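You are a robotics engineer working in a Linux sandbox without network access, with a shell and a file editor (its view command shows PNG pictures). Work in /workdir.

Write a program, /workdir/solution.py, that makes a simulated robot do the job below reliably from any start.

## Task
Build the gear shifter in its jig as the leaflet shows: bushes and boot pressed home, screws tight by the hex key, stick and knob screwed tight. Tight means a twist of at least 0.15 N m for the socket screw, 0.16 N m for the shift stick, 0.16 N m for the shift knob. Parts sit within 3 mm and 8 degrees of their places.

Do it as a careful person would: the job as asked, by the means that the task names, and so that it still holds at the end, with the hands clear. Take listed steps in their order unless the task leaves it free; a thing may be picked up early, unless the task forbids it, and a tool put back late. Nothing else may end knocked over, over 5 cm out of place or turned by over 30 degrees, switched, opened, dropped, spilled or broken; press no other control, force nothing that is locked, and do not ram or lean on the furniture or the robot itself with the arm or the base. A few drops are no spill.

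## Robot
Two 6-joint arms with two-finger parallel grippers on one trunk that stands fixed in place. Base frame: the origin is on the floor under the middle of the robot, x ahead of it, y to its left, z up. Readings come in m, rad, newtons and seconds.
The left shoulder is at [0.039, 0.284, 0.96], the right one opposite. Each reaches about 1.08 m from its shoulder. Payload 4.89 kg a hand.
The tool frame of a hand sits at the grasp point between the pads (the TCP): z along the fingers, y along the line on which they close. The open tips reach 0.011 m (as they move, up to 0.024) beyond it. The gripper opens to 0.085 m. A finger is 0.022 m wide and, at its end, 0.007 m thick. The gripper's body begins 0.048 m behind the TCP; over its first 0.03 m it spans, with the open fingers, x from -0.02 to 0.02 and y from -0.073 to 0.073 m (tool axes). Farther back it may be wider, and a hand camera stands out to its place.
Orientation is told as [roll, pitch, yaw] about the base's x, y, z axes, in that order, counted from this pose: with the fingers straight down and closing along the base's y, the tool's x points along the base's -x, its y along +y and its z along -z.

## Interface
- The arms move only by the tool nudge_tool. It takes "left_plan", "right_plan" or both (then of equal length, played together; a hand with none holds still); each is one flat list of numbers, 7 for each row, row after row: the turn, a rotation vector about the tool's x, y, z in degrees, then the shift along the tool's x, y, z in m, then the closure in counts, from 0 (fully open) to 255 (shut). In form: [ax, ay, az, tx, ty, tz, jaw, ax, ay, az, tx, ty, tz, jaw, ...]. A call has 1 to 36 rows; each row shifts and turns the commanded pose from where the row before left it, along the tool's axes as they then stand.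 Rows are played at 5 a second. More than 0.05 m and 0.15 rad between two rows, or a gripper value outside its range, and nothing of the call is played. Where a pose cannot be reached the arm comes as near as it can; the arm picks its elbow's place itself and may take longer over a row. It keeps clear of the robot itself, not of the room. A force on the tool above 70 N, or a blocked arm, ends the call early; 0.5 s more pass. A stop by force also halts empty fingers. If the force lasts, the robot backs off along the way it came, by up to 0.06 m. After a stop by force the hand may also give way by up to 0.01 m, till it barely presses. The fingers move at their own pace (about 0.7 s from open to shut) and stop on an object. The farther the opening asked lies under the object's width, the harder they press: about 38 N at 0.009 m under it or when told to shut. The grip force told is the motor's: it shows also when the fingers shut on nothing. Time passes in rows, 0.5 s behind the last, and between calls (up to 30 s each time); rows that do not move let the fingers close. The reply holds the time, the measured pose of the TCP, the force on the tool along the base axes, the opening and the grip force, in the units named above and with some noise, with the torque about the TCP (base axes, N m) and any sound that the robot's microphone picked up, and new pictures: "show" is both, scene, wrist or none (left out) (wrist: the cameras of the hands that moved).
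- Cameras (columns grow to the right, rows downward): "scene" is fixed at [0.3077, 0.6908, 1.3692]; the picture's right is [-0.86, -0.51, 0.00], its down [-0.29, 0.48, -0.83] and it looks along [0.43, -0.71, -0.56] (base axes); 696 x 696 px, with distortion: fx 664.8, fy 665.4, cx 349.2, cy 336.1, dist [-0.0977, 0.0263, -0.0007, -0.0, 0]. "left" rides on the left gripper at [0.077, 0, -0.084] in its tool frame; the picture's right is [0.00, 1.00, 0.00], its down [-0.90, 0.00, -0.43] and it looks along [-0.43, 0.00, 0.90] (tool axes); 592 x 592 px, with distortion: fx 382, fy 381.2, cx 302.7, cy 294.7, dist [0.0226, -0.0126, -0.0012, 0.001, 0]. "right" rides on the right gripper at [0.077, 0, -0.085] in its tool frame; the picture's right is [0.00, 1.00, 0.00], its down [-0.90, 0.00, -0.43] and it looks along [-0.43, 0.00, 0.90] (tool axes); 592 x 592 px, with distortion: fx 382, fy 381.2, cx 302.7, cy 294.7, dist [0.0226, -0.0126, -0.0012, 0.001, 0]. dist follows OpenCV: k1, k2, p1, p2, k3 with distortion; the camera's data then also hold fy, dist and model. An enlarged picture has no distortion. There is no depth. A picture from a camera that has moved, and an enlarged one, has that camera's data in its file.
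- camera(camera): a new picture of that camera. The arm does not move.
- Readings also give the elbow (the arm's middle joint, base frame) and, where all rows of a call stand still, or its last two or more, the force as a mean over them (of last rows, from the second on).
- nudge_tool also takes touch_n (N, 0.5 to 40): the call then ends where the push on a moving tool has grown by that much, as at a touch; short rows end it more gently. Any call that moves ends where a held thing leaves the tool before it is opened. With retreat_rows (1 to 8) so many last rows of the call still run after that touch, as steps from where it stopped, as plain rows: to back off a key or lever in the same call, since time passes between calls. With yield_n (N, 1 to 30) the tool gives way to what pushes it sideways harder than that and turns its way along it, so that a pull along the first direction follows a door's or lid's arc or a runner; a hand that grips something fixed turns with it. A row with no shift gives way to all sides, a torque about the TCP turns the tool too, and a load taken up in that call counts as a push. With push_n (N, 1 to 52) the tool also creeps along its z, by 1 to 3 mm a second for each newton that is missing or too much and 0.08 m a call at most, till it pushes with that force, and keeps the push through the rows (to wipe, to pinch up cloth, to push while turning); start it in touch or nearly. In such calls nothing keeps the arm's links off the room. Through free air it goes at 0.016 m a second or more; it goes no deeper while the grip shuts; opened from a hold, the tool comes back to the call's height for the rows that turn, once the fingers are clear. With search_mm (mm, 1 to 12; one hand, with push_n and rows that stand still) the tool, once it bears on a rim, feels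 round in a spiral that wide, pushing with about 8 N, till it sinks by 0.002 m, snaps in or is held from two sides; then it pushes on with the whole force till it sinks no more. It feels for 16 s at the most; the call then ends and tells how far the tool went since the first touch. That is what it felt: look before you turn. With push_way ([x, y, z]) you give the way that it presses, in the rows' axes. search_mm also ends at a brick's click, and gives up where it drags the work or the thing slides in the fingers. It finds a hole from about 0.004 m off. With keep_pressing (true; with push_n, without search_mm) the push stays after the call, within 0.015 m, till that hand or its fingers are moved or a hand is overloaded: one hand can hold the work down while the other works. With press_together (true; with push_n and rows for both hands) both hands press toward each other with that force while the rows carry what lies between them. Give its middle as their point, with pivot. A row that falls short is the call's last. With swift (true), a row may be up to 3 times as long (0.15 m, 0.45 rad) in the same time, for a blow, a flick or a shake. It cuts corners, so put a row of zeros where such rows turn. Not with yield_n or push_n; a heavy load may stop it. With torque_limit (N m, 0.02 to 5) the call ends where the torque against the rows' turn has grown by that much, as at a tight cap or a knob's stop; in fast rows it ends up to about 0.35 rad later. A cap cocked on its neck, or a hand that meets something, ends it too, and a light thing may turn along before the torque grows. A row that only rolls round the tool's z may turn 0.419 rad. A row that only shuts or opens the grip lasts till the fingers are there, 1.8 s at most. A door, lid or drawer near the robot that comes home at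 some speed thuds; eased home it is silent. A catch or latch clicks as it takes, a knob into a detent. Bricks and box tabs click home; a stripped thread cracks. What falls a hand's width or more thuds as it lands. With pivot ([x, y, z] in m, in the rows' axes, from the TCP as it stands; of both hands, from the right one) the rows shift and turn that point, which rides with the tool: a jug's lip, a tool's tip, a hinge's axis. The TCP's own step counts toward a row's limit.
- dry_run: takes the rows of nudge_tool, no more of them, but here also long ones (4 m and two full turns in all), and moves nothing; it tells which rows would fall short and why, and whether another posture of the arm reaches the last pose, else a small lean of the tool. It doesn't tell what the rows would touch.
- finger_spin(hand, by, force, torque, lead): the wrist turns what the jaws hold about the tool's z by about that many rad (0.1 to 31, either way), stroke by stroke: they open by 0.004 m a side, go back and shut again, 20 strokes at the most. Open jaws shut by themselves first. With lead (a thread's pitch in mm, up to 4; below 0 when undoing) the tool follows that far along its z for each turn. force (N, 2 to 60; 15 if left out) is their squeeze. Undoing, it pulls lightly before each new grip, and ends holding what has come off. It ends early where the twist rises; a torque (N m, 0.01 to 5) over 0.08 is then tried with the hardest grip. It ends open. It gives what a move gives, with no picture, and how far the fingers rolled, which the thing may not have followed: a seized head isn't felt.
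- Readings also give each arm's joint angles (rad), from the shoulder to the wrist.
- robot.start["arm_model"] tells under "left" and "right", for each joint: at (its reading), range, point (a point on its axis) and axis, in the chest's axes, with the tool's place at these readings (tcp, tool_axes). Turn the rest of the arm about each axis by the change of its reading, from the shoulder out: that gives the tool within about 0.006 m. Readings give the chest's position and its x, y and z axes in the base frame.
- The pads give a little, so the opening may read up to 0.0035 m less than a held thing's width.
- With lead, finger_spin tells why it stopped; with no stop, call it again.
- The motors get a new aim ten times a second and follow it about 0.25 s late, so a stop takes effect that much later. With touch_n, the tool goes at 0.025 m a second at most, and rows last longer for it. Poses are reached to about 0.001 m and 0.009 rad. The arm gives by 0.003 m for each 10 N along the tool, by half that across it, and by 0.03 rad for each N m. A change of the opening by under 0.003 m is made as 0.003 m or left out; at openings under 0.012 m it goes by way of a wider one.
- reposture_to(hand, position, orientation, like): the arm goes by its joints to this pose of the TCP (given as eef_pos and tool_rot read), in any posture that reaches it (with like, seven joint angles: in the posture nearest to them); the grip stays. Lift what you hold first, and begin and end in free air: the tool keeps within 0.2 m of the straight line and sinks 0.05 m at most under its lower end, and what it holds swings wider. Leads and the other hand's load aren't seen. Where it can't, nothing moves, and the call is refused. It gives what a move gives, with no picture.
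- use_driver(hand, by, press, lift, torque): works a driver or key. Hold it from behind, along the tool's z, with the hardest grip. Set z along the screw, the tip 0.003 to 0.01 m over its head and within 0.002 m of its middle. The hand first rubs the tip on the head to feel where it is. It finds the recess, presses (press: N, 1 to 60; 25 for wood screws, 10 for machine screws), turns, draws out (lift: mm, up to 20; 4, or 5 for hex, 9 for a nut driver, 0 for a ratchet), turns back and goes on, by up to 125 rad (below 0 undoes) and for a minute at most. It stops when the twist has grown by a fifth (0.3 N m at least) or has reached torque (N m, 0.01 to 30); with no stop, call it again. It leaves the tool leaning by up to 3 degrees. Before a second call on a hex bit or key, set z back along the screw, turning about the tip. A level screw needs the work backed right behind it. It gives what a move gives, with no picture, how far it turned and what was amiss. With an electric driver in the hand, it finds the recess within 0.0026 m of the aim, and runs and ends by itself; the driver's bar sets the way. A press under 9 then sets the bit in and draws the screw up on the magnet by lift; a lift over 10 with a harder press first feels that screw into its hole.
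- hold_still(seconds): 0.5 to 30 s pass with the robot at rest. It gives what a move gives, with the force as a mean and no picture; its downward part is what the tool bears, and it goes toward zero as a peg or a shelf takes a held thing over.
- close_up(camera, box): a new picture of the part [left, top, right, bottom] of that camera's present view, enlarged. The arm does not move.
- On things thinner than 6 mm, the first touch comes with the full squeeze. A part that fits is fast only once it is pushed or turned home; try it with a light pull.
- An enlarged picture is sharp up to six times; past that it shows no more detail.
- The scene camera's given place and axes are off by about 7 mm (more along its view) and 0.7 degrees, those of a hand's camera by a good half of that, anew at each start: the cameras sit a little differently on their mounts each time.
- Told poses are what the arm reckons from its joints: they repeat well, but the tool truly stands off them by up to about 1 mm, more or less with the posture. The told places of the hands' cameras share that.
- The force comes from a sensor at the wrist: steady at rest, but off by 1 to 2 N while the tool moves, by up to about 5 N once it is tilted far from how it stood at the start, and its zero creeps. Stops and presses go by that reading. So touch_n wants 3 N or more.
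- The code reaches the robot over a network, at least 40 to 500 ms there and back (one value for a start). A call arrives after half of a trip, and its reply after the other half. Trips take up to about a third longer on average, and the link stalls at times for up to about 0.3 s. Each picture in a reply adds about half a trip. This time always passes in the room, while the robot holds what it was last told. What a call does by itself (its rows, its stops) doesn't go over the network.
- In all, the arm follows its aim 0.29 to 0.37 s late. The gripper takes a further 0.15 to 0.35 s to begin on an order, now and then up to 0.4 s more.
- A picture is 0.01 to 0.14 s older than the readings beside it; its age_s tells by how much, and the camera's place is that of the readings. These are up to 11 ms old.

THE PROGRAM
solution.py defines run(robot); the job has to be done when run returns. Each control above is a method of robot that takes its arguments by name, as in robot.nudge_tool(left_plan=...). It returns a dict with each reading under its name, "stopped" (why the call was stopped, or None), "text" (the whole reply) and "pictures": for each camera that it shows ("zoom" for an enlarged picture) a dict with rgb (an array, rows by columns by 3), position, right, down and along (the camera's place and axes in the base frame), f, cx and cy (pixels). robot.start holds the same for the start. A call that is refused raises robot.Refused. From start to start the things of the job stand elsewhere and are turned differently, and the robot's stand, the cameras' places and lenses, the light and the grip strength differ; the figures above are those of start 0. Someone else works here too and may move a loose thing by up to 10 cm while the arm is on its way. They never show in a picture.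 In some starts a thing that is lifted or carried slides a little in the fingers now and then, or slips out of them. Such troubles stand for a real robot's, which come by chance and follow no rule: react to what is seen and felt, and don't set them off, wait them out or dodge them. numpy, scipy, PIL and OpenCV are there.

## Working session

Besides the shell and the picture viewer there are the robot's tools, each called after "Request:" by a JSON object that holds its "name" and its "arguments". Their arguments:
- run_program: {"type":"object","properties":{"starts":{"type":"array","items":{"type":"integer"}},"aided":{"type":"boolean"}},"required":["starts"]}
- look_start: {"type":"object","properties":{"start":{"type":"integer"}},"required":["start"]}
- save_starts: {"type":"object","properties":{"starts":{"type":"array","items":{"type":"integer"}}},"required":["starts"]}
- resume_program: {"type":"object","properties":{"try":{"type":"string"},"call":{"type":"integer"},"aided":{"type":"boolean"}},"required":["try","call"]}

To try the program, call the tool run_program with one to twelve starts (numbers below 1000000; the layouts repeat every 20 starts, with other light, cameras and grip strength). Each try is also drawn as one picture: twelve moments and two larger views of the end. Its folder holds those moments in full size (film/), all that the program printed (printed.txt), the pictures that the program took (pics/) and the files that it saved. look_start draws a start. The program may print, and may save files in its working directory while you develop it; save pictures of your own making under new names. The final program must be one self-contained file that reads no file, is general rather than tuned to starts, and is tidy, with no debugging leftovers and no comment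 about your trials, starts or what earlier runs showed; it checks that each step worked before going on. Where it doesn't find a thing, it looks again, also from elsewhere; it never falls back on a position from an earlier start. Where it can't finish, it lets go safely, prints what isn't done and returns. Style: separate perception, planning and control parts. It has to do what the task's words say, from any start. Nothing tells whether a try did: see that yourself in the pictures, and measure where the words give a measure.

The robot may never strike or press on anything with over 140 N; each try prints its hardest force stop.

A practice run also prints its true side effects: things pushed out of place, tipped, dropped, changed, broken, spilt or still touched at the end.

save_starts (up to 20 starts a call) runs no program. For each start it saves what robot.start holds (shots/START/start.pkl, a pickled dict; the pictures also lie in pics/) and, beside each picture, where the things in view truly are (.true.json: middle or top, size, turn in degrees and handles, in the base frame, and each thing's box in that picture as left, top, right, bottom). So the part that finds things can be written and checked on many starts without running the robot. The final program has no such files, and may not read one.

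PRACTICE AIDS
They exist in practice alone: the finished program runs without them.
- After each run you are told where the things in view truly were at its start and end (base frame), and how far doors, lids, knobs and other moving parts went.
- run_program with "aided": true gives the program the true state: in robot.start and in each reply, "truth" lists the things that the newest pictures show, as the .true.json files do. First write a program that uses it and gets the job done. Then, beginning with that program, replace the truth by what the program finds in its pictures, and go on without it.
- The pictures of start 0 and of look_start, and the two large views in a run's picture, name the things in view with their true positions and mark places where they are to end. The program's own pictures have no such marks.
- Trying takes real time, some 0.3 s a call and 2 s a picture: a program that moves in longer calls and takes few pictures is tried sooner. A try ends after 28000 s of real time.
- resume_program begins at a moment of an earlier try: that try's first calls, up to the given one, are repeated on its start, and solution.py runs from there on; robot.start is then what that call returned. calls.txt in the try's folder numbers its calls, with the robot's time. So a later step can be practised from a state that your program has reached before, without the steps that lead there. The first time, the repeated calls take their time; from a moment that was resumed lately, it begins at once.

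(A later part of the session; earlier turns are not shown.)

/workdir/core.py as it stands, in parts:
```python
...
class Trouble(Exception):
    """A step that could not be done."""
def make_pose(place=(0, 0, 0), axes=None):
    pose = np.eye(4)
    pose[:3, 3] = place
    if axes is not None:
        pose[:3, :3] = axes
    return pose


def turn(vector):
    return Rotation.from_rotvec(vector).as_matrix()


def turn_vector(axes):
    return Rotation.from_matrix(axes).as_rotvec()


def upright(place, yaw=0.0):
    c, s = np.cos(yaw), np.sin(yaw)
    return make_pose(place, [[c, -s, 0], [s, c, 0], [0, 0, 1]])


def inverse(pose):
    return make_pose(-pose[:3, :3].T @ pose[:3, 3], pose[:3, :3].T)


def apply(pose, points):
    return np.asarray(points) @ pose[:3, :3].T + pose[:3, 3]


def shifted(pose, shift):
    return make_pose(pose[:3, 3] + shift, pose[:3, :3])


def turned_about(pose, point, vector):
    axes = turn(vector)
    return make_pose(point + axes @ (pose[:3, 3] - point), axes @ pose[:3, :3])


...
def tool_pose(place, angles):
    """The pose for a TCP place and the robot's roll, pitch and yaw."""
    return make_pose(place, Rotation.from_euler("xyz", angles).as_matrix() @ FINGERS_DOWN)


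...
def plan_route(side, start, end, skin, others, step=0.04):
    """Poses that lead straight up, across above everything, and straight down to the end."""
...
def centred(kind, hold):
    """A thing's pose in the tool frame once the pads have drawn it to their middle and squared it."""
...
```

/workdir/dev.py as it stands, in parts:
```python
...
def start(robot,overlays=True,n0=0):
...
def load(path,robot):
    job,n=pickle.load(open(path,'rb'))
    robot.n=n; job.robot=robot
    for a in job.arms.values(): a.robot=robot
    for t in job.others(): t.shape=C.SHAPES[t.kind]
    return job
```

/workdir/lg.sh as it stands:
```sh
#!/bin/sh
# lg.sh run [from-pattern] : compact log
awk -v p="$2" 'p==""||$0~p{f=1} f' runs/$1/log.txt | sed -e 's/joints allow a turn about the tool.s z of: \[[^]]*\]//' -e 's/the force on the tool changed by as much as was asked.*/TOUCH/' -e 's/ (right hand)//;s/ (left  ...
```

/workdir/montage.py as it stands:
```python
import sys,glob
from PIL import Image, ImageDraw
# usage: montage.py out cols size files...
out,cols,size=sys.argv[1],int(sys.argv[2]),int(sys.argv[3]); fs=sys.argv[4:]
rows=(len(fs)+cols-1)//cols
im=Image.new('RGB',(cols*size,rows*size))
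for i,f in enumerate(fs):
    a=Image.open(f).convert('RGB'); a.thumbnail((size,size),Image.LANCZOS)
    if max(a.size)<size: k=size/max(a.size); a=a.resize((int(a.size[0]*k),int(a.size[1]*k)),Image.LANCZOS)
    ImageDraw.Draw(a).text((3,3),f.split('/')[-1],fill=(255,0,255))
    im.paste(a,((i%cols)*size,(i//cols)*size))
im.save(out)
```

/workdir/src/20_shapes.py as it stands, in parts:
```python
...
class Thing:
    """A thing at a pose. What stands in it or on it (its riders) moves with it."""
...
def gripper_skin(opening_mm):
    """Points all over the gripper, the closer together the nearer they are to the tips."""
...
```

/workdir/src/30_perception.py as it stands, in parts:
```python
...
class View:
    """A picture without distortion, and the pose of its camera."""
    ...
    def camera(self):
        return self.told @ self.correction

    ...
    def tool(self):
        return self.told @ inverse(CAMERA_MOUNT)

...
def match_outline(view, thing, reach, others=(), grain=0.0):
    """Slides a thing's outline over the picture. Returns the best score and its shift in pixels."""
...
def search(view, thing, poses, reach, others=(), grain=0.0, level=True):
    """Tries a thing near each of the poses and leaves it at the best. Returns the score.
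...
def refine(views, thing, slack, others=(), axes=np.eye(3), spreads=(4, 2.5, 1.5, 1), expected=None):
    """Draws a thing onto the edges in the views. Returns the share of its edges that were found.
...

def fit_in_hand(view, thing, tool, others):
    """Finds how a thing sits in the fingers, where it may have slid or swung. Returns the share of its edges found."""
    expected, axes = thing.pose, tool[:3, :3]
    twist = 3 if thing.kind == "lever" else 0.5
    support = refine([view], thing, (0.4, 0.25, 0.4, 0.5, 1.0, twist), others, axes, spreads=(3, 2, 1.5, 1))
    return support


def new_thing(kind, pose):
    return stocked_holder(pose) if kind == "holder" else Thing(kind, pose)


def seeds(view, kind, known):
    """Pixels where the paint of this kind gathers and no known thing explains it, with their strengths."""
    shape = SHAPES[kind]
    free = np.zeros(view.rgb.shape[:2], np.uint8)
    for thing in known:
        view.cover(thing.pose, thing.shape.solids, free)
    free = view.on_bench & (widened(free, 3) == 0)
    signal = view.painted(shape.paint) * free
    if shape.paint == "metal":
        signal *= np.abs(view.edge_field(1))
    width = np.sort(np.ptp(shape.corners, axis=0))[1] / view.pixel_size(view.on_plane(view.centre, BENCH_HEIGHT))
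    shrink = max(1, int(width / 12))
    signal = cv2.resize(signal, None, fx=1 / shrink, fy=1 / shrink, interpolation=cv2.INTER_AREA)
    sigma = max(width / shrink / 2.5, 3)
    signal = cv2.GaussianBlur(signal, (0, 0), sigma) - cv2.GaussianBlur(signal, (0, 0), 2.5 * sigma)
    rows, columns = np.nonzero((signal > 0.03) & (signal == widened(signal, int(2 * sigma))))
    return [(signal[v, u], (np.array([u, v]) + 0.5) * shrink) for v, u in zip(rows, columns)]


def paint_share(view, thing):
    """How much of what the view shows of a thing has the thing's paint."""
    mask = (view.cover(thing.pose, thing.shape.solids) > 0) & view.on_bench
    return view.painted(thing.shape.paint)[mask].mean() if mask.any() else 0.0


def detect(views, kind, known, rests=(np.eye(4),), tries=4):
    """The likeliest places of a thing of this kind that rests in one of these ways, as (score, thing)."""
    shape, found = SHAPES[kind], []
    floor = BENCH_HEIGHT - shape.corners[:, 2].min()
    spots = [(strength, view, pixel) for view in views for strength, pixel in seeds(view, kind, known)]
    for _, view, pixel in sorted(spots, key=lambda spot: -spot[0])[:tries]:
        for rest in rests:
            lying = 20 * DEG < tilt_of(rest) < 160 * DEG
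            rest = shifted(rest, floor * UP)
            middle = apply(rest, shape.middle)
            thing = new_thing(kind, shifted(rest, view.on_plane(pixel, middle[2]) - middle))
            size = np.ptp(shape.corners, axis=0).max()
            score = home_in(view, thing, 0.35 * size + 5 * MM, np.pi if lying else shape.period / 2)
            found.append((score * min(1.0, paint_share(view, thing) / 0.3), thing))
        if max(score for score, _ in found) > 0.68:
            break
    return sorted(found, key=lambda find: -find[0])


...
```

View /workdir/start0/pics/000_scene.png

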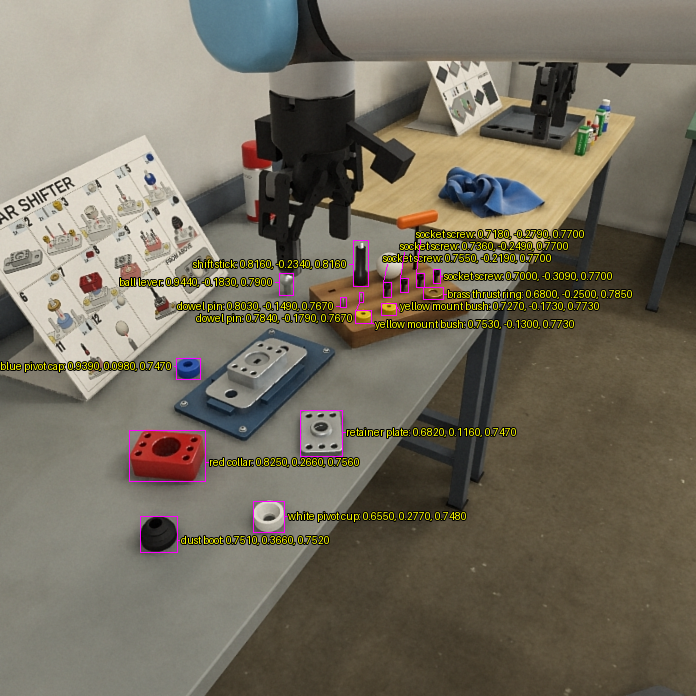

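```bash
cd /workdir && cat runs/010_start7/solution.py; W=200 ./lg.sh 010_start7 | head -90
```

```text
import sys, os; sys.path.insert(0,'/workdir')
import dev, core as C, numpy as np
from core import *
from dv import fmt
S=dict(bush1=('bush',(-66,0,-33),11),bush2=('bush',(66,0,-33),11),cup=('cup',(0,0,-5),5),lever=('lever',(0,0,-21),30),cap=('cap',(0,0,10),71),ring=('ring',(0,0,24),56),collar=('collar',(0,0,0),81),plate=('plate',(0,0,31),50),
 screw1=('screw',(-32,-17,-1),40),screw2=('screw',(32,17,-1),40),screw3=('screw',(-32,17,-1),40),screw4=('screw',(32,-17,-1),40),boot=('boot',(0,0,39),42),stick=('stick',(0,0,78),3),pin1=('pin',(-32,0,-10),10),pin2=('pin',(32,0,-10),10))
def place(job,name,pushes=0,test=None,release=True):
    kind,place,entry=S[name]
    thing=next(t for t in job.others() if t.kind==kind and t.carrier is not job.jig)
    goal=job.jig.pose@upright(np.array(place)*MM)
    goals=np.array([goal@upright((0,0,0),a) for a in ((0,np.pi) if thing.shape.period else np.arange(0,360,10)*DEG)])
    rise=(entry+7)*MM
    arm,plan=job.take(thing,goals,rise)
    seat=job.hover(arm,goals,rise)
    tool=job.jig.pose@seat@inverse(arm.hold)
    arm.settle(shifted(tool,(rise-3*MM)*UP),0.6*MM)
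    rel=lambda: fmt(inverse(job.jig.pose)@thing.pose)
    print('aligned',rel())
    arm.slide(shifted(tool,(-14 if kind=='stick' else -4)*MM*UP),3*MM,touch_n=8)
    print('down',kind,rel())
    for k in range(pushes):
        arm.play([shifted(arm.pose,-1.5*MM*UP)],rest=3)
        print('push',kind,rel())
        if arm.force[2]>36: break
    if pushes: arm.play([shifted(arm.pose,arm.force[2]*0.25*MM*UP)],rest=2)
    if test: test(arm,thing,rel)
    seat=inverse(job.jig.pose)@thing.pose
    job.let_go(arm,seat)
    v=arm.close_up(box_round(thing,15*MM))
    refine([v],thing,(0.5,0.5,3,1,1,1),job.others(),spreads=(10,6,4,2.5,1.5,1))
    print('result',kind,fmt(inverse(job.jig.pose)@thing.pose))
    dev.save(job,name)
    return thing
def turn_test(arm,thing,rel):
    c=thing.pose[:3,3]
    arm.play([shifted(arm.pose,-1*MM*UP)],rest=3)
    for k in range(3):
        arm.play([turned_about(arm.pose,c,-UP*a*DEG) for a in (5,10,15,20)],rest=3)
        print('turn',rel())
    for k in range(3):
        arm.play([shifted(arm.pose,1.5*MM*UP)],rest=3)
        print('pull',rel())
    arm.play([shifted(arm.pose,-3*MM*UP)],rest=3,touch_n=5)
def keywork(job,screw):
    key=next(t for t in job.others() if t.kind=='key')
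    head=apply(screw.pose,(0,0,53*MM))
    goals=np.array([upright(head,a) for a in np.arange(0,360,10)*DEG])
    def goal_cost(side,places):
        out=0
        for a in (-60,60):
            T=turned_about(np.eye(4),head,UP*a*DEG)
            out=out+0.3*posture_cost(side,T@places,0.01)
        return out+np.where(places[...,2,0]<0.01,0,np.inf)
    plan=plan_transfer(key,goals,0.02,job.others(key),goal_cost=goal_cost)
    print(plan.side,plan.cost,np.degrees(tool_angles(plan.pick)),np.degrees(tool_angles(plan.place)))
    arm=job.use(plan.side)
    arm.set_jaws(FULL_OPENING)
    arm.travel(shifted(plan.pick,LOOK_RISE*UP),job.others(),rest=2)
    arm.look()
    job.sight(arm,key)
    plan=plan_transfer(key,goals,0.02,job.others(key),(plan.side,),goal_cost=goal_cost)
    arm.set_jaws(32*MM)
    arm.travel(shifted(plan.pick,0.04*UP),job.others(),rest=0)
    arm.slide(plan.pick,5*MM,touch_n=8)
    arm.settle(plan.pick,0.6*MM)
    arm.move_jaws(0)
    key.ride_on(None); job.things.append(key)
    arm.load,arm.hold=key,centred('key',inverse(arm.pose)@key.pose)
    arm.slide(shifted(arm.pose,38*MM*UP),8*MM)
    start=turned_about(plan.place,head,UP*60*DEG)
    arm.travel(shifted(start,8*MM*UP),job.others(key),rest=2)
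    arm.look()
    for k in range(2):
        v=arm.close_up(head+box_corners((-.02,.02),(-.02,.02),(-.01,.03)))
        refine([v],key,(0.3,0.3,0.5,1,1.5,0.5),job.others(),arm.pose[:3,:3],spreads=(14,10,6,4,2.5,1.5,1))
        arm.hold=inverse(arm.pose)@key.pose
        refine([v],screw,(0.5,0.5,0.5,.3,.3,.3),job.others())
        head=apply(screw.pose,(0,0,53*MM))
        goal=upright(head+3*MM*UP,yaw_of(key.pose))
        arm.settle(goal@inverse(arm.hold),0.4*MM)
    v=arm.close_up(head+box_corners((-.02,.02),(-.02,.02),(-.01,.03)))
    dev.save(job,'keyhover')
    rel=lambda: fmt(inverse(upright(head,yaw_of(screw.pose)))@key.pose)
    print('aligned',rel())
    top=goal@inverse(arm.hold)
    for n in range(6):
        arm.slide(shifted(top,-14*MM*UP),2*MM,touch_n=5)
        print('down',rel())
        arm.play([shifted(arm.pose,-1.5*MM*UP)],rest=2)
        print('press',rel())
        if n<3: arm.close_up(head+box_corners((-.02,.02),(-.02,.02),(-.01,.03)))
        for k in range(4):
            arm.play([turned_about(arm.pose,head,-UP*a*DEG) for a in (7.5,15,22.5,30)],rest=2,torque_limit=0.2)
            print('turn',rel())
        if n<3: arm.close_up(head+box_corners((-.02,.02),(-.02,.02),(-.01,.03)))
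        up=shifted(arm.pose,(top[2,3]-arm.pose[2,3])*UP)
        arm.play(leg(arm.side,arm.pose,up,4*MM,0.1)+[turned_about(top,head,-UP*a*DEG) for a in np.arange(112.5,-1,-7.5)],rest=1)
        print('back',rel())
        if n<3: arm.close_up(head+box_corners((-.02,.02),(-.02,.02),(-.01,.03)))
    dev.save(job,'keyend')
def run(robot):
    robot=dev.start(robot)
    s=int(os.getcwd().split('start')[-1])
    job=C.Workplace(robot)
    job.survey()
    dev.save(job,'calib')
    if s in (0,7):
        place(job,'collar'); place(job,'plate')
        place(job,'screw1',2,turn_test)
        screw=place(job,'screw2')
        keywork(job,screw)
    else:
        place(job,'bush1',12)
        for n in ('cup','lever','cap','ring','collar','plate'): place(job,n)
        place(job,'boot',12)
        place(job,'stick',2,turn_test)
 #1 t3.3 R 12r j0 -> [760.3 -379.5 1119.2] [0.2 2.2 0.1] F[0.2 0.1 -0.3] T[0.01 0.04 0. ] o85.2 g0 
 #2 camera right
 #3 t7.4 L 12r j0 -> [759.8 100. 1119.6] [0.1 2.1 0.1] F[0.2 0.7 0.1] T[-0.11 0.03 0.01] o85.2 g0 
 #4 camera left
 #5 t10.9 L 9r j0 -> [760.5 359.7 1120.7] [0. 2.1 0.1] F[0.1 -0.2 -0.4] T[0.02 0.04 0.01] o85.2 g0 
 #6 camera left
 #7 t14.4 R 9r j0 -> [759.4 -118.1 1119. ] [0. 2.1 0. ] F[-0.1 0.1 -0.3] T[0.01 -0.03 0.02] o85.2 g0 
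 #8 camera right
 #9 t21.0 R 16r j0 -> [420.4 -459.2 1080.2] [0.1 -0.1 0.1] F[0.4 -0.1 -0.1] T[0.03 0.03 0.02] o85.2 g0 
 #10 t27.7 L 28r j0 -> [813.6 66.4 899.7] [0.1 0.2 133.3] F[0.2 0.3 0. ] T[-0.03 0.03 0.02] o85.2 g0 
 #11 close_up left
 #12 t32.8 L 17r j0 -> [798.8 6.4 887.6] [0.2 -36.4 58.4] F[0.1 -1.1 0.5] T[0.04 0.03 0.06] o85.2 g0 
 #13 close_up left
 #14 t37.6 L 16r j0 -> [820.6 54.1 900.7] [-0.3 -11.9 -16.2] F[-0.2 -0.9 -0.9] T[0.12 -0.05 0.04] o85.2 g0 
 #15 close_up left
 #16 t41.9 L 13r j0 -> [806. 101.9 888.4] [0.1 -35.7 -66.7] F[-0.3 -0.2 -0.5] T[0.01 -0.02 0.05] o85.2 g0 
 #17 close_up left
 #18 t45.6 L 10r j0 -> [850.3 100.2 888.4] [0.1 -35.9 -116.5] F[0.1 1.6 -0.8] T[-0.23 0.09 0.07] o85.2 g0 
 #19 close_up left
 fit jig 0.81 (828.2 59.5 786.0 | 0.1 0.3 -90.0) moved [0.82 -1.57 4.49]
 fit jig 0.75 (827.6 58.8 785.4 | 0.1 -0.1 -90.0) moved [-2.42 -5.36 3.89]
 fit jig 0.82 (829.5 60.8 786.3 | -0.0 -0.2 -90.0) moved [-2.99 1.56 4.78]
 fit jig 0.74 (829.6 61.9 785.6 | -0.2 -0.2 -90.1) moved [-2.67 4.74 4.08]
 fit jig 0.71 (831.6 61.7 786.4 | -0.1 0.1 -90.1) moved [2.74 6.14 4.93]
 #20 t53.4 L 24r j0 -> [421.5 460.6 1080.8] [-0.2 -0.1 0. ] F[0.5 -0.3 -0.2] T[0.06 0.1 0.02] o85.2 g0 
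 #21 t60.2 R 29r j0 -> [793.3 82.6 889.3] [0.2 12.1 148.2] F[0. -0.3 -0.1] T[0.03 0. 0.01] o85.2 g0 
 #22 close_up right
 #23 t65.0 R 15r j0 -> [838.2 8.1 888. ] [0.1 -35.9 98.8] F[1.1 0.9 0.9] T[-0.08 0.08 0.09] o85.2 g0 
 #24 close_up right
 #25 t69.8 R 16r j0 -> [824.5 58.3 900.7] [0.1 -11.9 23.4] F[0.4 -0.4 0.3] T[0.06 0.05 -0.01] o85.2 g0 
 #26 close_up right
 #27 t74.1 R 13r j0 -> [781.4 85.4 887.5] [0.3 -36. -26.7] F[-0.5 -1.1 -1.3] T[0.06 -0.1 0.06] o85.2 g0 
 #28 close_up right
 #29 t79.8 R 20r j0 -> [818.1 45.7 898.7] [-0.1 -0.1 -126.3] F[0. 0.7 0.5] T[-0.09 0.01 0. ] o85.2 g0 
 #30 close_up right
 fit jig 0.70 (832.6 60.5 777.8 | 0.1 -0.0 -89.9) moved [-0.45 -0.45 -3.74]
 fit jig 0.64 (832.8 60.6 778.4 | 0.4 -0.2 -90.0) moved [-0.66 3.89 -3.09]
 fit jig 0.70 (831.5 56.0 778.0 | -0.1 -0.1 -90.0) moved [1.88 1.02 -3.53]
 fit jig 0.72 (830.1 55.0 778.6 | -0.2 -0.1 -90.0) moved [3.49 -2.24 -2.91]
 fit jig 0.68 (827.8 60.8 778.0 | 0.0 -0.1 -90.0) moved [-0.89 -1.49 -3.54]
holder 0.72 [0.8 -0.21 0.76]
collar 0.84 [0.72 0.23 0.76]
cap 0.83 [0.84 0.4 0.75]
cup 0.76 [0.77 0.35 0.75]
boot 0.62 [0.93 0.17 0.75]
plate 0.75 [0.9 0.28 0.75]
lever 0.33 [0.76 0.21 0.75]
== saved calib at call 30 cpu 12
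 #31 t96.0 R 34r j0 -> [724.9 226.1 844.2] [0. -18.1 74.2] F[0.1 0.6 0.8] T[-0.06 -0.01 -0.03] o85.2 g0 
 #32 close_up right
 fit collar 0.78 (725.0 227.5 739.2 | 0.0 -0.0 -104.9) moved [0.32 0.65 -0.8 ]
plan collar right 2.72 6 [-0. -18. 75.08] [-0.01 -17.97 89.89]
 #33 t98.9 R 5r j52 -> [724. 225.6 799.9] [0. -18.1 74.7] F[0.6 0.5 0.6] T[-0.05 0.07 0. ] o67.9 g0 
 #34 t100.3 R 2r j52 -> [724. 225.6 799.8] [0. -18.1 75.2] F[0.3 0.5 0.3] T[-0.06 0.03 -0.02] o67.9 g0 
 #35 t101.8 R 2r j52 -> [725. 225.2 799.9] [0. -18.1 75.2] F[0.2 0.4 0.6] T[-0.03 0.02 -0.02] o68.4 g0 
 #36 t103.2 R 2r j52 -> [725.5 226.4 800.2] [0. -17.6 75.2] F[0.1 0.3 0.7] T[-0.04 0. -0.03] o68.4 g0 
 #37 t104.7 R 2r j52 -> [723.8 225.5 800.3] [0. -18.1 75.2] F[0.8 0. 0.2] T[0.04 0.11 0.02] o68.4 g0 
 #38 t106.8 R 5r j52 {'touch_n': 8} -> [724.6 225.4 783.6] [0. -18.1 75.2] F[0.4 0.7 0.4] T[-0.07 0.03 0. ] o67.9 g0 
 #39 t108.8 R 2r j125 -> [724.5 225.5 783.9] [0. -18.1 75.2] F[0.9 1.1 0.3] T[-0.01 0.1 0. ] o55.9 g32 
 #40 t111.0 R 6r j125 -> [725. 226. 821.3] [0. -18.1 75.2] F[0.4 0.4 -2.3] T[-0.04 0.01 -0.03] o55.9 g31 
 #41 t115.1 R 15r j125 -> [831. 56.8 913.9] [0.2 -18.1 89.7] F[0.4 0.7 -2.3] T[-0.05 0.02 0. ] o55.9 g32 
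 #42 close_up right
 fit collar 0.74 (830.8 59.1 868.9 | -0.1 0.2 -90.4) moved [-0.03 0.41 -0.21]
 fit jig 0.66 (829.9 58.5 781.0 | 0.0 -0.0 -90.2) moved [-0.18 -0.07 -0.32]
 #43 t117.3 R 2r j125 -> [830.1 56.5 910.9] [0.2 -18.1 90.2] F[0.7 0.6 -2.2] T[-0.08 0.07 0.04] o55.9 g32 
aligned (-0.3 0.1 84.9 | -0.1 0.2 0.2)
 #44 t124.6 R 31r j125 {'touch_n': 8} -> [830.3 56.3 826. ] [0. -18. 89.9] F[0.6 2. 4.3] T[0.14 0.18 0.02] o55.9 g31 
down collar (-0.0 0.4 -0.0 | 0.1 0.1 -0.1)
 #45 t126.8 R 2r j64 -> [830.2 56.1 826.1] [0. -18. 89.8] F[0.4 0.6 0.2] T[-0.05 0.03 0.02] o64.0 g0 
 #46 t128.9 R 5r j64 -> [829.5 56.1 852.2] [0.1 -17.5 89.8] F[0.5 0.8 0.1] T[-0.08 0.04 0. ] o64.0 g0 
 #47 close_up right
result collar (0.2 0.3 -0.3 | -0.0 0.1 -0.1)
== saved collar at call 47 cpu 13
 #48 t135.8 R 25r j64 -> [420.3 -458.8 1078.4] [0.1 -0.1 0.2] F[0.4 0.3 0.2] T[-0.02 0.07 -0.01] o64.0 g0 
 #49 t141.6 L 24r j0 -> [901.5 277.9 817.7] [0.5 0.2 26.9] F[-0.3 0.5 0.2] T[-0.08 -0.02 0.02] o85.2 g0 
 #50 close_up left
 fit plate 0.82 (903.2 279.2 739.9 | -0.0 0.0 27.8) moved [0.17 -0.05 -0.09]
plan plate left 0.92 6 [-0. 0.01 27.8 ] [0.03 -0.03 -90.15]
 #51 t144.3 L 4r j52 -> [903.7 279.7 783.9] [-0.3 0. 28. ] F[0.5 -0.1 0.4] T[0. 0.06 0.01] o68.4 g0 
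 #52 t145.8 L 2r j52 -> [903.9 279.7 784. ] [0.3 0.1 28. ] F[0.8 0.3 0. ] T[-0.06 0.12 0. ] o68.4 g0 
 #53 t147.2 L 2r j52 -> [903.2 278.5 783.8] [-0.2 0.1 27.6] F[-0.1 0. -0.3] T[-0.02 0. 0. ] o68.4 g0 
 #54 t148.6 L 2r j52 -> [903.5 279.5 782.8] [-0.1 0.1 27.6] F[0. 0.1 -0.2] T[-0.04 0.02 0.01] o68.4 g0 
 #55 t150.0 L 2r j52 -> [904.4 279.3 783.6] [-0.1 0.1 28.1] F[0.6 0.5 -0.6] T[-0.11 0.1 -0.01] o68.4 g0 
 #56 t152.3 L 6r j52 {'touch_n': 8} -> [903.2 279.2 760.8] [0.3 -0.2 28.1] F[0.1 0.4 -0.2] T[-0.04 0.02 0.02] o68.4 g0 
 #57 t154.1 L 2r j125 -> [903.2 279.3 760.8] [0.3 -0.2 28.1] F[0.1 0.6 -0.2] T[-0.05 0.03 0.02] o55.9 g32 
 #58 t156.3 L 6r j125 -> [903.5 279.4 799.1] [0.3 -0.1 28.1] F[0. 0.4 -1.8] T[-0.04 0. 0.01] o55.9 g32 
 #59 t162.2 L 24r j125 -> [829.7 59. 890. ] [-0.2 -0.2 -90.2] F[0.6 0.7 -1.8] T[-0.09 0.1 0.01] o55.9 g32 
 #60 close_up left
 fit plate 0.70 (829.0 58.7 868.8 | -0.4 -0.1 -90.4) moved [0.12 0.27 0.07]
 fit jig 0.82 (829.4 59.4 781.4 | 0.1 -0.0 -90.1) moved [-0.41 0.97 0.37]
```

```bash
cd /workdir && grep -l "left the tool" runs/*/log.txt; grep -h -B6 -A3 "left the tool" runs/006_start*/log.txt runs/007*/log.txt | cut -c1-330 | head -60; W=190 ./lg.sh 013_start7 | head -16
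```

```text
runs/007_start1/log.txt
  #64 t135.6 R 2r j195  -> [ 732.9 -248.9  799.8] [ 0.1 -5.8  5.4] F[ 0.   0.  -0.3] T[0.03 0.01 0.  ] o20.1 g0
  #65 t136.9 R 2r j195  -> [ 733.6 -247.5  799.8] [ 0.2 -6.3  5.4] F[0.3 0.7 0.4] T[-0.09  0.06  0.01] o20.1 g0
  #66 t138.2 R 2r j195  -> [ 732.6 -247.6  799.2] [-0.3 -6.4  5.4] F[0.2 0.6 0. ] T[-0.08  0.04 -0.01] o20.1 g0
  #67 t139.5 R 2r j195  -> [ 733.  -248.9  799.2] [ 0.1 -5.8  5.4] F[ 0.5  0.6 -0.4] T[-0.07  0.08 -0.02] o20.1 g0
  #68 t141.1 R 2r j255  -> [ 733.  -248.8  799.2] [ 0.1 -5.8  5.4] F[ 0.4  0.6 -0.1] T[-0.03  0.07 -0.02] o8.0 g34
  #69 t143.2 R 6r j255  -> [ 732.8 -248.9  837.3] [ 0.1 -5.8  5.4] F[ 0.4  0.3 -1.2] T[-0.03  0.06 -0.01] o8.0 g34
  #70 t146.6 R 20r j255  -> [802.6 -36.9 889.3] [-0.1 -5.7 23.2] F[0.9 0.5 0. ] T[-0.05  0.11 -0.01] o0.0 g27| heard: thud | stopped in row 12 (right hand): the held thing left the tool; the commanded pose is now the measured one
  #71 close_up right
    fit pin 0.26 (805.3 -34.9 832.6 | 0.6 0.0 -46.9) moved [0.03 0.33 0.06]
    fit jig 0.78 (830.7 10.6 781.5 | -0.0 -0.2 89.9) moved [ 0.06 -0.06  0.12]
 #250 t545.3 R 8r j255 -> [847.9 27.6 968.1] [0. -16.1 90.3] F[1.1 0.8 1.2] T[-0.09 -0.08 0.01] o18.0 g32 
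in (-0.8 0.3 -7.5 | -0.1 0.1 -0.1)
 #251 t549.4 R 15r j255 {'push_n': 6, way, 'torque_limit': 0.12} -> [846.8 26.8 967.7] [0. -16.1 -29.6] F[-0.8 -0.2 6.3] T[-0.06 -0.04 0. ] o18.0 g32 
turned (0.7 0.4 -7.9 | -0.1 0.3 -120.0)
 #252 t555.1 R 23r j255 -> [847.2 27.3 967.5] [-0.1 -16. 90.5] F[1.4 0.4 6.5] T[-0.05 0.1 0.04] o18.0 g32 
in (-0.2 -0.1 -8.1 | 0.0 0.0 0.1)
 #253 t559.1 R 15r j255 {'push_n': 6, way, 'torque_limit': 0.12} -> [846.9 27.5 967.1] [-0.2 -15.8 -29.5] F[0.4 -0.9 4.2] T[-0.06 -0.12 0.01] o18.0 g32 
turned (0.0 -0.3 -8.5 | 0.1 -0.0 -119.9)
 #254 t564.8 R 23r j255 -> [847.1 26.9 967.1] [0. -16. 90.2] F[0.9 -0.4 7.4] T[-0.28 -0.01 0.02] o18.0 g32 
in (0.2 -0.5 -8.5 | -0.1 0.0 -0.2)
 #255 t568.8 R 15r j255 {'push_n': 6, way, 'torque_limit': 0.12} -> [846.5 28.4 966.8] [0. -16. -29.7] F[-0.2 -1.6 5.3] T[-0.26 -0.04 -0.01] o18.0 g32 
turned (-1.0 -0.2 -8.8 | -0.1 0.1 -120.0)
 #256 t574.5 R 23r j255 -> [846.6 27.6 971.6] [-0.2 -16.4 90.3] F[-0.4 0.1 16. ] T[-0.03 0.08 -0.01] o18.0 g32 
in (-1.6 -0.6 -4.0 | 0.1 0.5 -0.1)
 #257 t578.5 R 15r j255 {'push_n': 6, way, 'torque_limit': 0.12} -> [847.4 28.9 970.2] [-0.7 -16.1 -29.4] F[-0.5 -0.4 3. ] T[-0.06 0.02 0.01] o18.0 g32 
turned (0.1 0.2 -5.4 | 0.6 0.2 -119.9)
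```

```bash
cd /workdir && ls runs/008_start1/pics | tail -30; cat runs/008_start1/solution.py | tail -25; grep -h -E "^(lever|boot|plate|cap|cup|collar|holder) " runs/006_start*/log.txt | awk '{printf "%s %s; ", $1,$2} /lever/{print ""}'
```

```text
092_scene.json
092_scene.png
094_right.json
094_right.png
096_right.json
096_right.png
099_scene.json
099_scene.png
101_right.json
101_right.png
104_left.json
104_left.png
106_left.json
106_left.png
108_right.json
108_right.png
import sys; sys.path.insert(0,'/workdir')
import dev, core as C, numpy as np
from core import *
from dv import fmt
def run(robot):
    robot=dev.start(robot)
    job=dev.load('/workdir/runs/007_start1/s0.pkl',robot)
    for a in job.arms.values(): a.note(robot.start)
    def tr(): print([(t['name'],t['centre'],t['tilt']) for t in robot.truth if 'pin' in t['name']])
    robot.camera(camera='scene'); tr()
    arm=job.arms['right']; arm.set_jaws(0.085)
    arm.travel(tool_pose((0.8,-0.15,1.0),(0,0,0)),job.others()); arm.look(); tr()
    arm.travel(tool_pose((0.8,0.0,1.0),(0,0,0)),job.others()); arm.look(); tr()
    job.park('right')
    robot.camera(camera='scene'); tr()
    job.overview(); tr()
holder 0.74; collar 0.81; cap 0.86; cup 0.52; boot 0.67; plate 0.81; lever 0.37; 
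holder 0.78; collar 0.81; cap 0.84; cup 0.8; boot 0.6; plate 0.74; lever 0.46; 
holder 0.77; collar 0.82; cap 0.84; cup 0.82; boot 0.62; plate 0.19; lever 0.42; 
holder 0.76; collar 0.85; cap 0.87; cup 0.84; boot 0.63; plate 0.72; lever 0.38; 
holder 0.26; collar 0.83; cap 0.83; cup 0.78; boot 0.62; plate 0.75; lever 0.42; 
holder 0.77; collar 0.86; cap 0.86; cup 0.8; boot 0.67; plate 0.75; lever 0.47; 
holder 0.71; collar 0.8; cap 0.73; cup 0.73; boot 0.69; plate 0.81; lever 0.33; 
holder 0.69; collar 0.87; cap 0.84; cup 0.74; boot 0.61; plate 0.74; lever 0.34; 
holder 0.74; collar 0.85; cap 0.83; cup 0.77; boot 0.64; plate 0.79; lever 0.4; 
holder 0.74; collar 0.88; cap 0.87; cup 0.8; boot 0.69; plate 0.87; lever 0.33; 
```

```bash
cd /workdir && cat runs/008_start1/log.txt | cut -c1-200 | grep -v "#" ; python3 montage.py view/a.png 2 592 runs/008_start1/pics/094_right.png runs/008_start1/pics/096_right.png runs/008_start1/pics/099_scene.png runs/008_start1/pics/108_right.png
```

```text
[('dowel pin', [0.83, -0.022, 0.795], 0), ('dowel pin', [0.85, -0.204, 0.744], 90)]
[('dowel pin', [0.83, -0.022, 0.795], 0), ('dowel pin', [0.893, -0.26, 0.744], 90)]
[('dowel pin', [0.83, -0.022, 0.795], 0), ('dowel pin', [0.893, -0.26, 0.744], 90)]
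[('dowel pin', [0.83, -0.022, 0.795], 0), ('dowel pin', [0.893, -0.26, 0.744], 90)]
[('dowel pin', [0.83, -0.022, 0.795], 0), ('dowel pin', [0.893, -0.26, 0.744], 90)]
```

View /workdir/view/a.png

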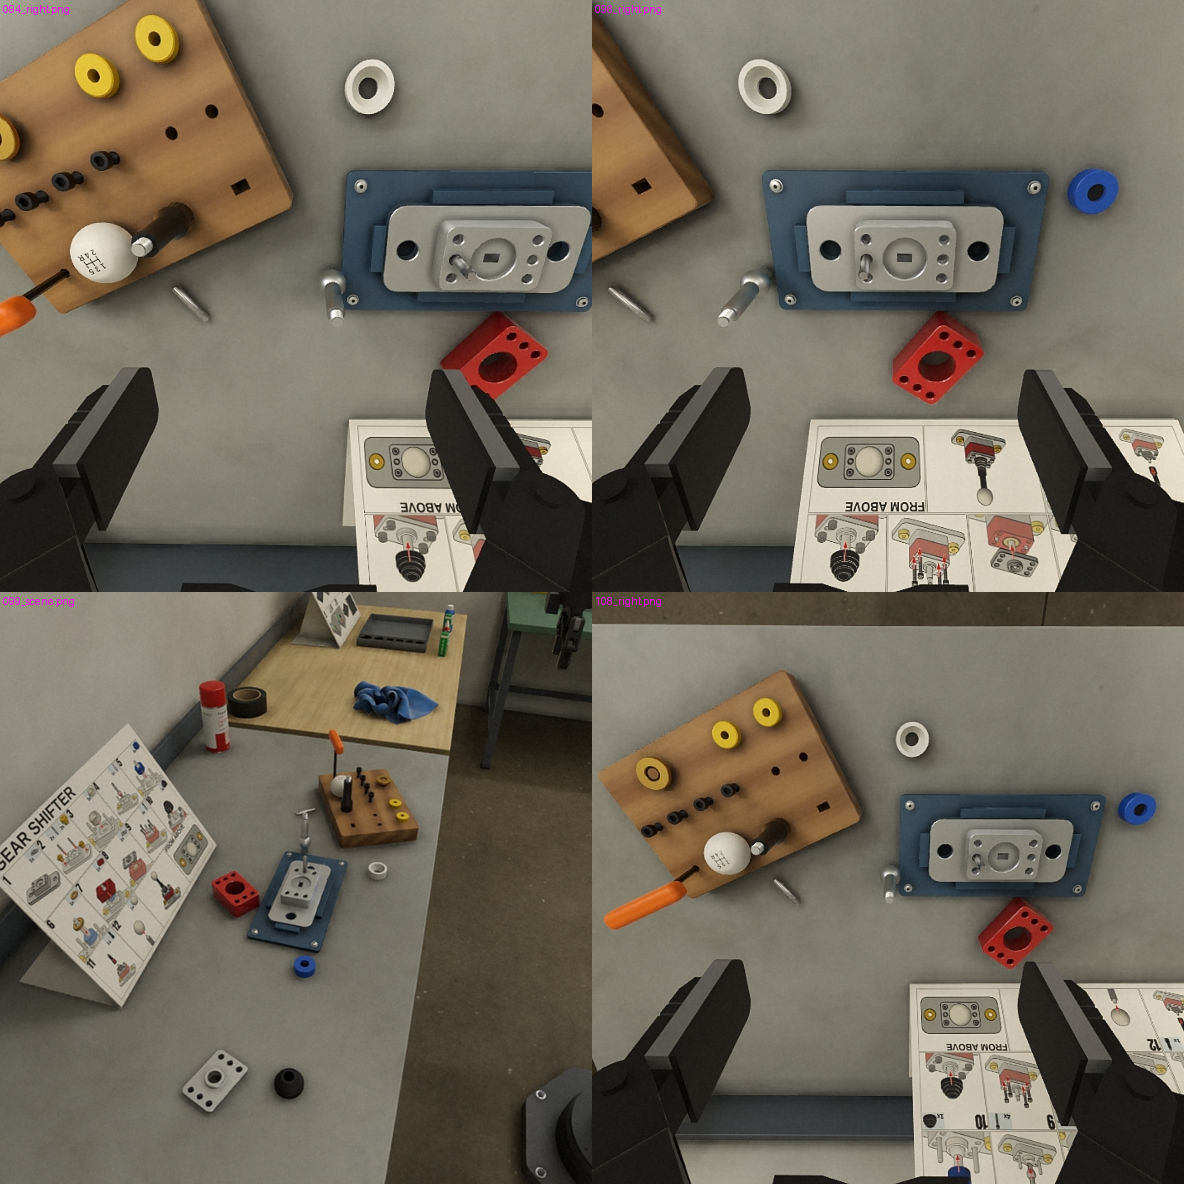

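```bash
cd /workdir && cat > src/50_control.py <<'EOF'
# ======================================================================================
# Control
# ======================================================================================

JAW_OPENINGS = np.array([0, 8.3, 18.4, 35.2, 52.5, 68.5, 85.1]) * MM
JAW_COUNTS = (255, 230, 200, 150, 100, 50, 0)
GIVE_PER_NEWTON = 0.4 * MM
GIVE_PER_TORQUE = 0.03
TOUCH_FORCE = 8
TURN_STEP = 7.5 * DEG
PARKING = {"left": (0.42, 0.46, 1.08), "right": (0.42, -0.46, 1.08)}


class Dropped(Trouble):
    """The hand has lost what it held."""


def capped(vector, length):
    return vector * min(1.0, length / max(np.linalg.norm(vector), 1e-12))


class Arm:
    """One arm with its gripper and camera. Poses are in the frame in which its camera's place is told."""

    def __init__(self, robot, side, bench):
        self.robot, self.side, self.bench, self.partner = robot, side, bench, None
        self.shift, self.twist, self.correction = np.zeros(3), np.eye(3), np.eye(4)
        self.lead = np.eye(4)    # from the measured pose to the commanded one
        self.asked, self.load, self.hold = FULL_OPENING, None, None
        self.note(robot.start)
        self.lens = {key: robot.start["pictures"][side][key] for key in ("f", "cx", "cy")}
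        self.picture_size = len(robot.start["pictures"][side]["rgb"])
        self.view_of(robot.start["pictures"][side])

    def note(self, reply):
        self.told = tool_pose(reply[self.side + "_eef_pos"], reply[self.side + "_tool_rot"])
        self.force = np.array(reply[self.side + "_contact_force"], float)
        self.torque = np.array(reply[self.side + "_wrist_torque"], float)
        self.opening, self.stopped = float(reply[self.side + "_opening"]), reply.get("stopped")
        self.carry_load()

    def carry_load(self):
        if self.load is not None:
            self.load.pose = self.pose @ self.hold

    @property
    def pose(self):
        return make_pose(self.told[:3, 3] + self.shift, self.twist @ self.told[:3, :3])

    def view_of(self, picture):
        view = View(picture, self.correction, self.side, self.opening)
        self.shift, self.twist = view.tool[:3, 3] - self.told[:3, 3], view.tool[:3, :3] @ self.told[:3, :3].T
        self.carry_load()
        return view

    def look(self):
        return self.view_of(self.robot.camera(camera=self.side)["pictures"][self.side])

    def close_up(self, points):
        """An enlarged picture that takes in these points."""
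        local = apply(inverse(self.pose @ CAMERA_MOUNT @ self.correction), points)
        pixels = self.lens["f"] * local[:, :2] / np.maximum(local[:, 2:], 0.01) + (self.lens["cx"], self.lens["cy"])
        low, high = (np.clip(bound, 0, self.picture_size) for bound in (pixels.min(0), pixels.max(0)))
        size = int(np.clip((high - low).max(), 100, self.picture_size))
        left, top = np.clip((low + high - size) / 2, 0, self.picture_size - size).astype(int).tolist()
        reply = self.robot.close_up(camera=self.side, box=[left, top, left + size, top + size])
        return self.view_of(reply["pictures"]["zoom"])

    def play(self, poses, rest=0, **options):
        """Moves through the poses, then stands for so many rows. Tells whether nothing stopped it."""
        jaw = int(round(np.interp(self.asked, JAW_OPENINGS, JAW_COUNTS)))
        rows, aim = [], self.pose @ self.lead
        for pose in poses:
            step, aim = inverse(aim) @ pose, pose
            rows.append([*(turn_vector(step[:3, :3]) / DEG), *step[:3, 3], jaw])
        rows += [[0] * 6 + [jaw]] * max(rest, not rows)
        if "push_n" in options:
            options["push_way"] = (-self.pose[2, :3]).tolist()
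        for first in range(0, len(rows), 36):
            plan = np.ravel(rows[first:first + 36]).astype(float).tolist()
            self.note(self.robot.nudge_tool(**{self.side + "_plan": plan}, **options))
            if self.stopped:
                break
        self.note_lead(aim, "push_n" in options)
        self.check_load()
        return not self.stopped

    def note_lead(self, aim, pushed):
        """Rows count from the commanded pose, off which friction and loads keep the tool."""
        if pushed:
            aim = shifted(aim, (self.pose[2, 3] - aim[2, 3] - GIVE_PER_NEWTON * self.force[2]) * UP)
        lead = np.eye(4) if self.stopped else inverse(self.pose) @ aim
        farthest = 0.7 * MM + GIVE_PER_NEWTON * max(np.linalg.norm(self.force) - 1.5, 0)
        widest = 0.006 + GIVE_PER_TORQUE * np.linalg.norm(self.torque)
        self.lead = make_pose(capped(0.8 * lead[:3, 3], farthest), turn(capped(0.8 * turn_vector(lead[:3, :3]), widest)))

    def check_load(self):
        if self.load is not None and self.opening < GRIPS[self.load.kind].width * MM - 5.5 * MM:
            thing, self.load = self.load, None
            raise Dropped(f"the {thing.kind} slipped out of the fingers")

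    def slide(self, pose, step=0.01, rest=0, **options):
        """Goes straight to a pose."""
        return self.play(leg(self.side, self.pose, pose, step, 0.1), rest, **options)

    def rise(self, height, step=8 * MM):
        return self.slide(shifted(self.pose, height * UP), step)

    def feel_to(self, pose, step=3 * MM):
        """Goes gently towards a pose. Tells whether it touched something on the way."""
        return not self.slide(pose, step, touch_n=TOUCH_FORCE)

    def swing(self, pose, point, angle, rest=0, **options):
        """Turns clockwise by an angle about the vertical through a point, from this pose on."""
        return self.play(arc(pose, point, angle), rest, **options)

    def twist_about(self, point):
        """The torque with which the hand turns something clockwise about the vertical through a point."""
        return (self.torque + np.cross(self.pose[:3, 3] - point, self.force))[2]

    def skin(self):
        """Points all over the hand and what it holds."""
        skin = gripper_skin(round(max(self.opening, self.asked) / MM))
        return skin if self.load is None else np.vstack([skin, apply(self.hold, self.load.shape.corners)])

    def go_over(self, pose, rest=0):
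        step = 0.04 if self.load is None else 0.03
        route = plan_route(self.side, self.pose, pose, self.skin(), self.bench.obstacles(self.load), step)
        if not self.play(route, rest):
            raise Trouble(f"the {self.side} arm was stopped on its way")

    def travel(self, pose, rest=2):
        """Goes to a pose over the things on the bench, with the other arm out of the way."""
        self.partner.park()
        self.go_over(pose, rest)

    def park(self):
        place = tool_pose(PARKING[self.side], (0, 0, 0))
        if np.linalg.norm(self.pose[:3, 3] - place[:3, 3]) > 0.02:
            self.go_over(place)

    def move_jaws(self, opening):
        self.asked = float(np.clip(opening, 0, FULL_OPENING))
        self.play([], rest=2)

    def grip(self, thing):
        """Shuts the fingers on a thing. Tells whether they met it as they should."""
        width = GRIPS[thing.kind].width * MM
        self.move_jaws(width - 12 * MM)
        if not -4 * MM < self.opening - width < 2 * MM:
            return False
        self.load, self.hold = thing, centred(thing.kind, inverse(self.pose) @ thing.pose)
        self.carry_load()
        return True

    def release(self, gap=4 * MM):
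        self.load = None
        self.move_jaws(self.opening + 2 * gap)


def arc(pose, point, angle):
    """The rows' poses for a clockwise turn about the vertical through a point."""
    count = int(np.ceil(abs(angle) / TURN_STEP - 1e-6))
    return [turned_about(pose, point, -UP * part) for part in np.linspace(0, angle, count + 1)[1:]]


EOF
python3 - <<'EOF'
import re
p='/workdir/src/30_perception.py'
s=open(p).read()
a=s.index('def fit_in_hand'); b=s.index('def new_thing')
s=s[:a]+'''def fit_in_hand(view, thing, tool, others):
    """Finds how a thing sits in the fingers, where it may have slid or swung. Returns the share of its edges found."""
    expected, axes = thing.pose, tool[:3, :3]
    slack, spreads = (0.4, 0.25, 0.4, 0.5, 1.0, 0.5), (3, 2, 1.5, 1)
    support = refine([view], thing, slack, others, axes, spreads)
    if support < 0.65:
        as_gripped = thing.pose
        step = 1.5 * MM / max(np.linalg.norm(apply(expected, thing.shape.corners) - tool[:3, 3], axis=1).max(), 0.03)
        poses = [shifted(turned_about(expected, tool[:3, 3], axes[:, 1] * swing), -slide * UP)
                 for swing in np.arange(-6, 7) * step for slide in np.arange(0, 12, 1.5) * MM]
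        search(view, thing, poses, 0.8 * MM, others, 0.3 * MM, level=False)
        moved = refine([view], thing, slack, others, axes, spreads)
        if moved > support + 0.08:
            return moved
        thing.pose = as_gripped
    return support


def fit_tang(views, lever, others):
    """Turns the lever about its own axis until its tang agrees with the views."""
    tang = Thing("tang", lever.pose)

    def score(pose):
        lever.pose = tang.pose = pose
        return sum(match_outline(view, tang, 0.5 * MM, [lever, *others])[0] for view in views)

    lever.pose = max([lever.pose @ upright((0, 0, 0), angle) for angle in np.arange(0, 180, 4) * DEG], key=score)
    refine(views, lever, (0.3, 0.3, 0.3, 0.5, 0.5, 3), others, lever.pose[:3, :3], (2, 1.5, 1))


def fit_height(view, thing, seat, highest, others):
    """How far above its seat the view shows a thing, and how well it matches there."""
    heights, scores = np.arange(0, highest, 1 * MM), []
    for height in heights:
        thing.pose = shifted(seat, height * UP)
        scores.append(match_outline(view, thing, 0.8 * MM, others)[0] + 0.06 * (height == 0))
    thing.pose = shifted(seat, heights[np.argmax(scores)] * UP)
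    return heights[np.argmax(scores)], max(scores)


def overlaps(thing, others):
    """Whether a thing would fill room that another one takes."""
    middles = apply(thing.pose, [solid.middle for solid in thing.shape.solids])
    return any((apply(inverse(other.pose), middles) @ solid.planes[:, :3].T + solid.planes[:, 3]).max(1).min() < -1 * MM
               for other in others for solid in other.shape.solids)


'''+s[b:]
s=s.replace('''            found.append((score * min(1.0, paint_share(view, thing) / 0.3), thing))
        if max(score for score, _ in found) > 0.68:''','''            if not overlaps(thing, known):
                found.append((score * min(1.0, paint_share(view, thing) / 0.3), thing))
        if any(score > 0.68 for score, _ in found):''')
open(p,'w').write(s)
EOF
grep -h "plan boot\|plan stick\|plan knob" runs/*/log.txt | head; grep -h "down lever\|down cap\|down ring\|down boot\|down stick" runs/*/log.txt | head -20; ls runs/006_start0/pics | head -12; ls runs/005_start13/pics | head -20
```

```text
down lever (0.3 -0.7 -1.4 | -0.4 -0.1 0.2)
down cap (0.0 -0.1 -0.3 | -0.0 -0.0 0.1)
down ring (0.7 0.2 -1.9 | 0.2 -0.1 -0.1)
down lever (-0.6 0.0 -2.1 | -0.1 0.2 -0.2)
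down cap (-0.3 -0.5 -2.3 | -0.0 -0.4 0.0)
down ring (-0.6 0.5 -2.7 | 0.3 0.1 0.1)
down lever (0.1 -0.9 -4.8 | -0.0 -0.2 0.1)
down cap (0.2 0.3 25.3 | 0.1 -0.1 -90.0)
000_left.json
000_left.png
000_right.json
000_right.png
000_scene.json
000_scene.png
002_right.json
002_right.png
005_left.json
005_left.png
007_left.json
007_left.png
000_left.json
000_left.png
000_right.json
000_right.png
000_scene.json
000_scene.png
001_right.json
001_right.png
002_left.json
002_left.png
005_left.json
005_left.png
006_zoom.json
006_zoom.png
007_left.json
007_left.png
009_zoom.json
009_zoom.png
010_left.json
010_left.png
```

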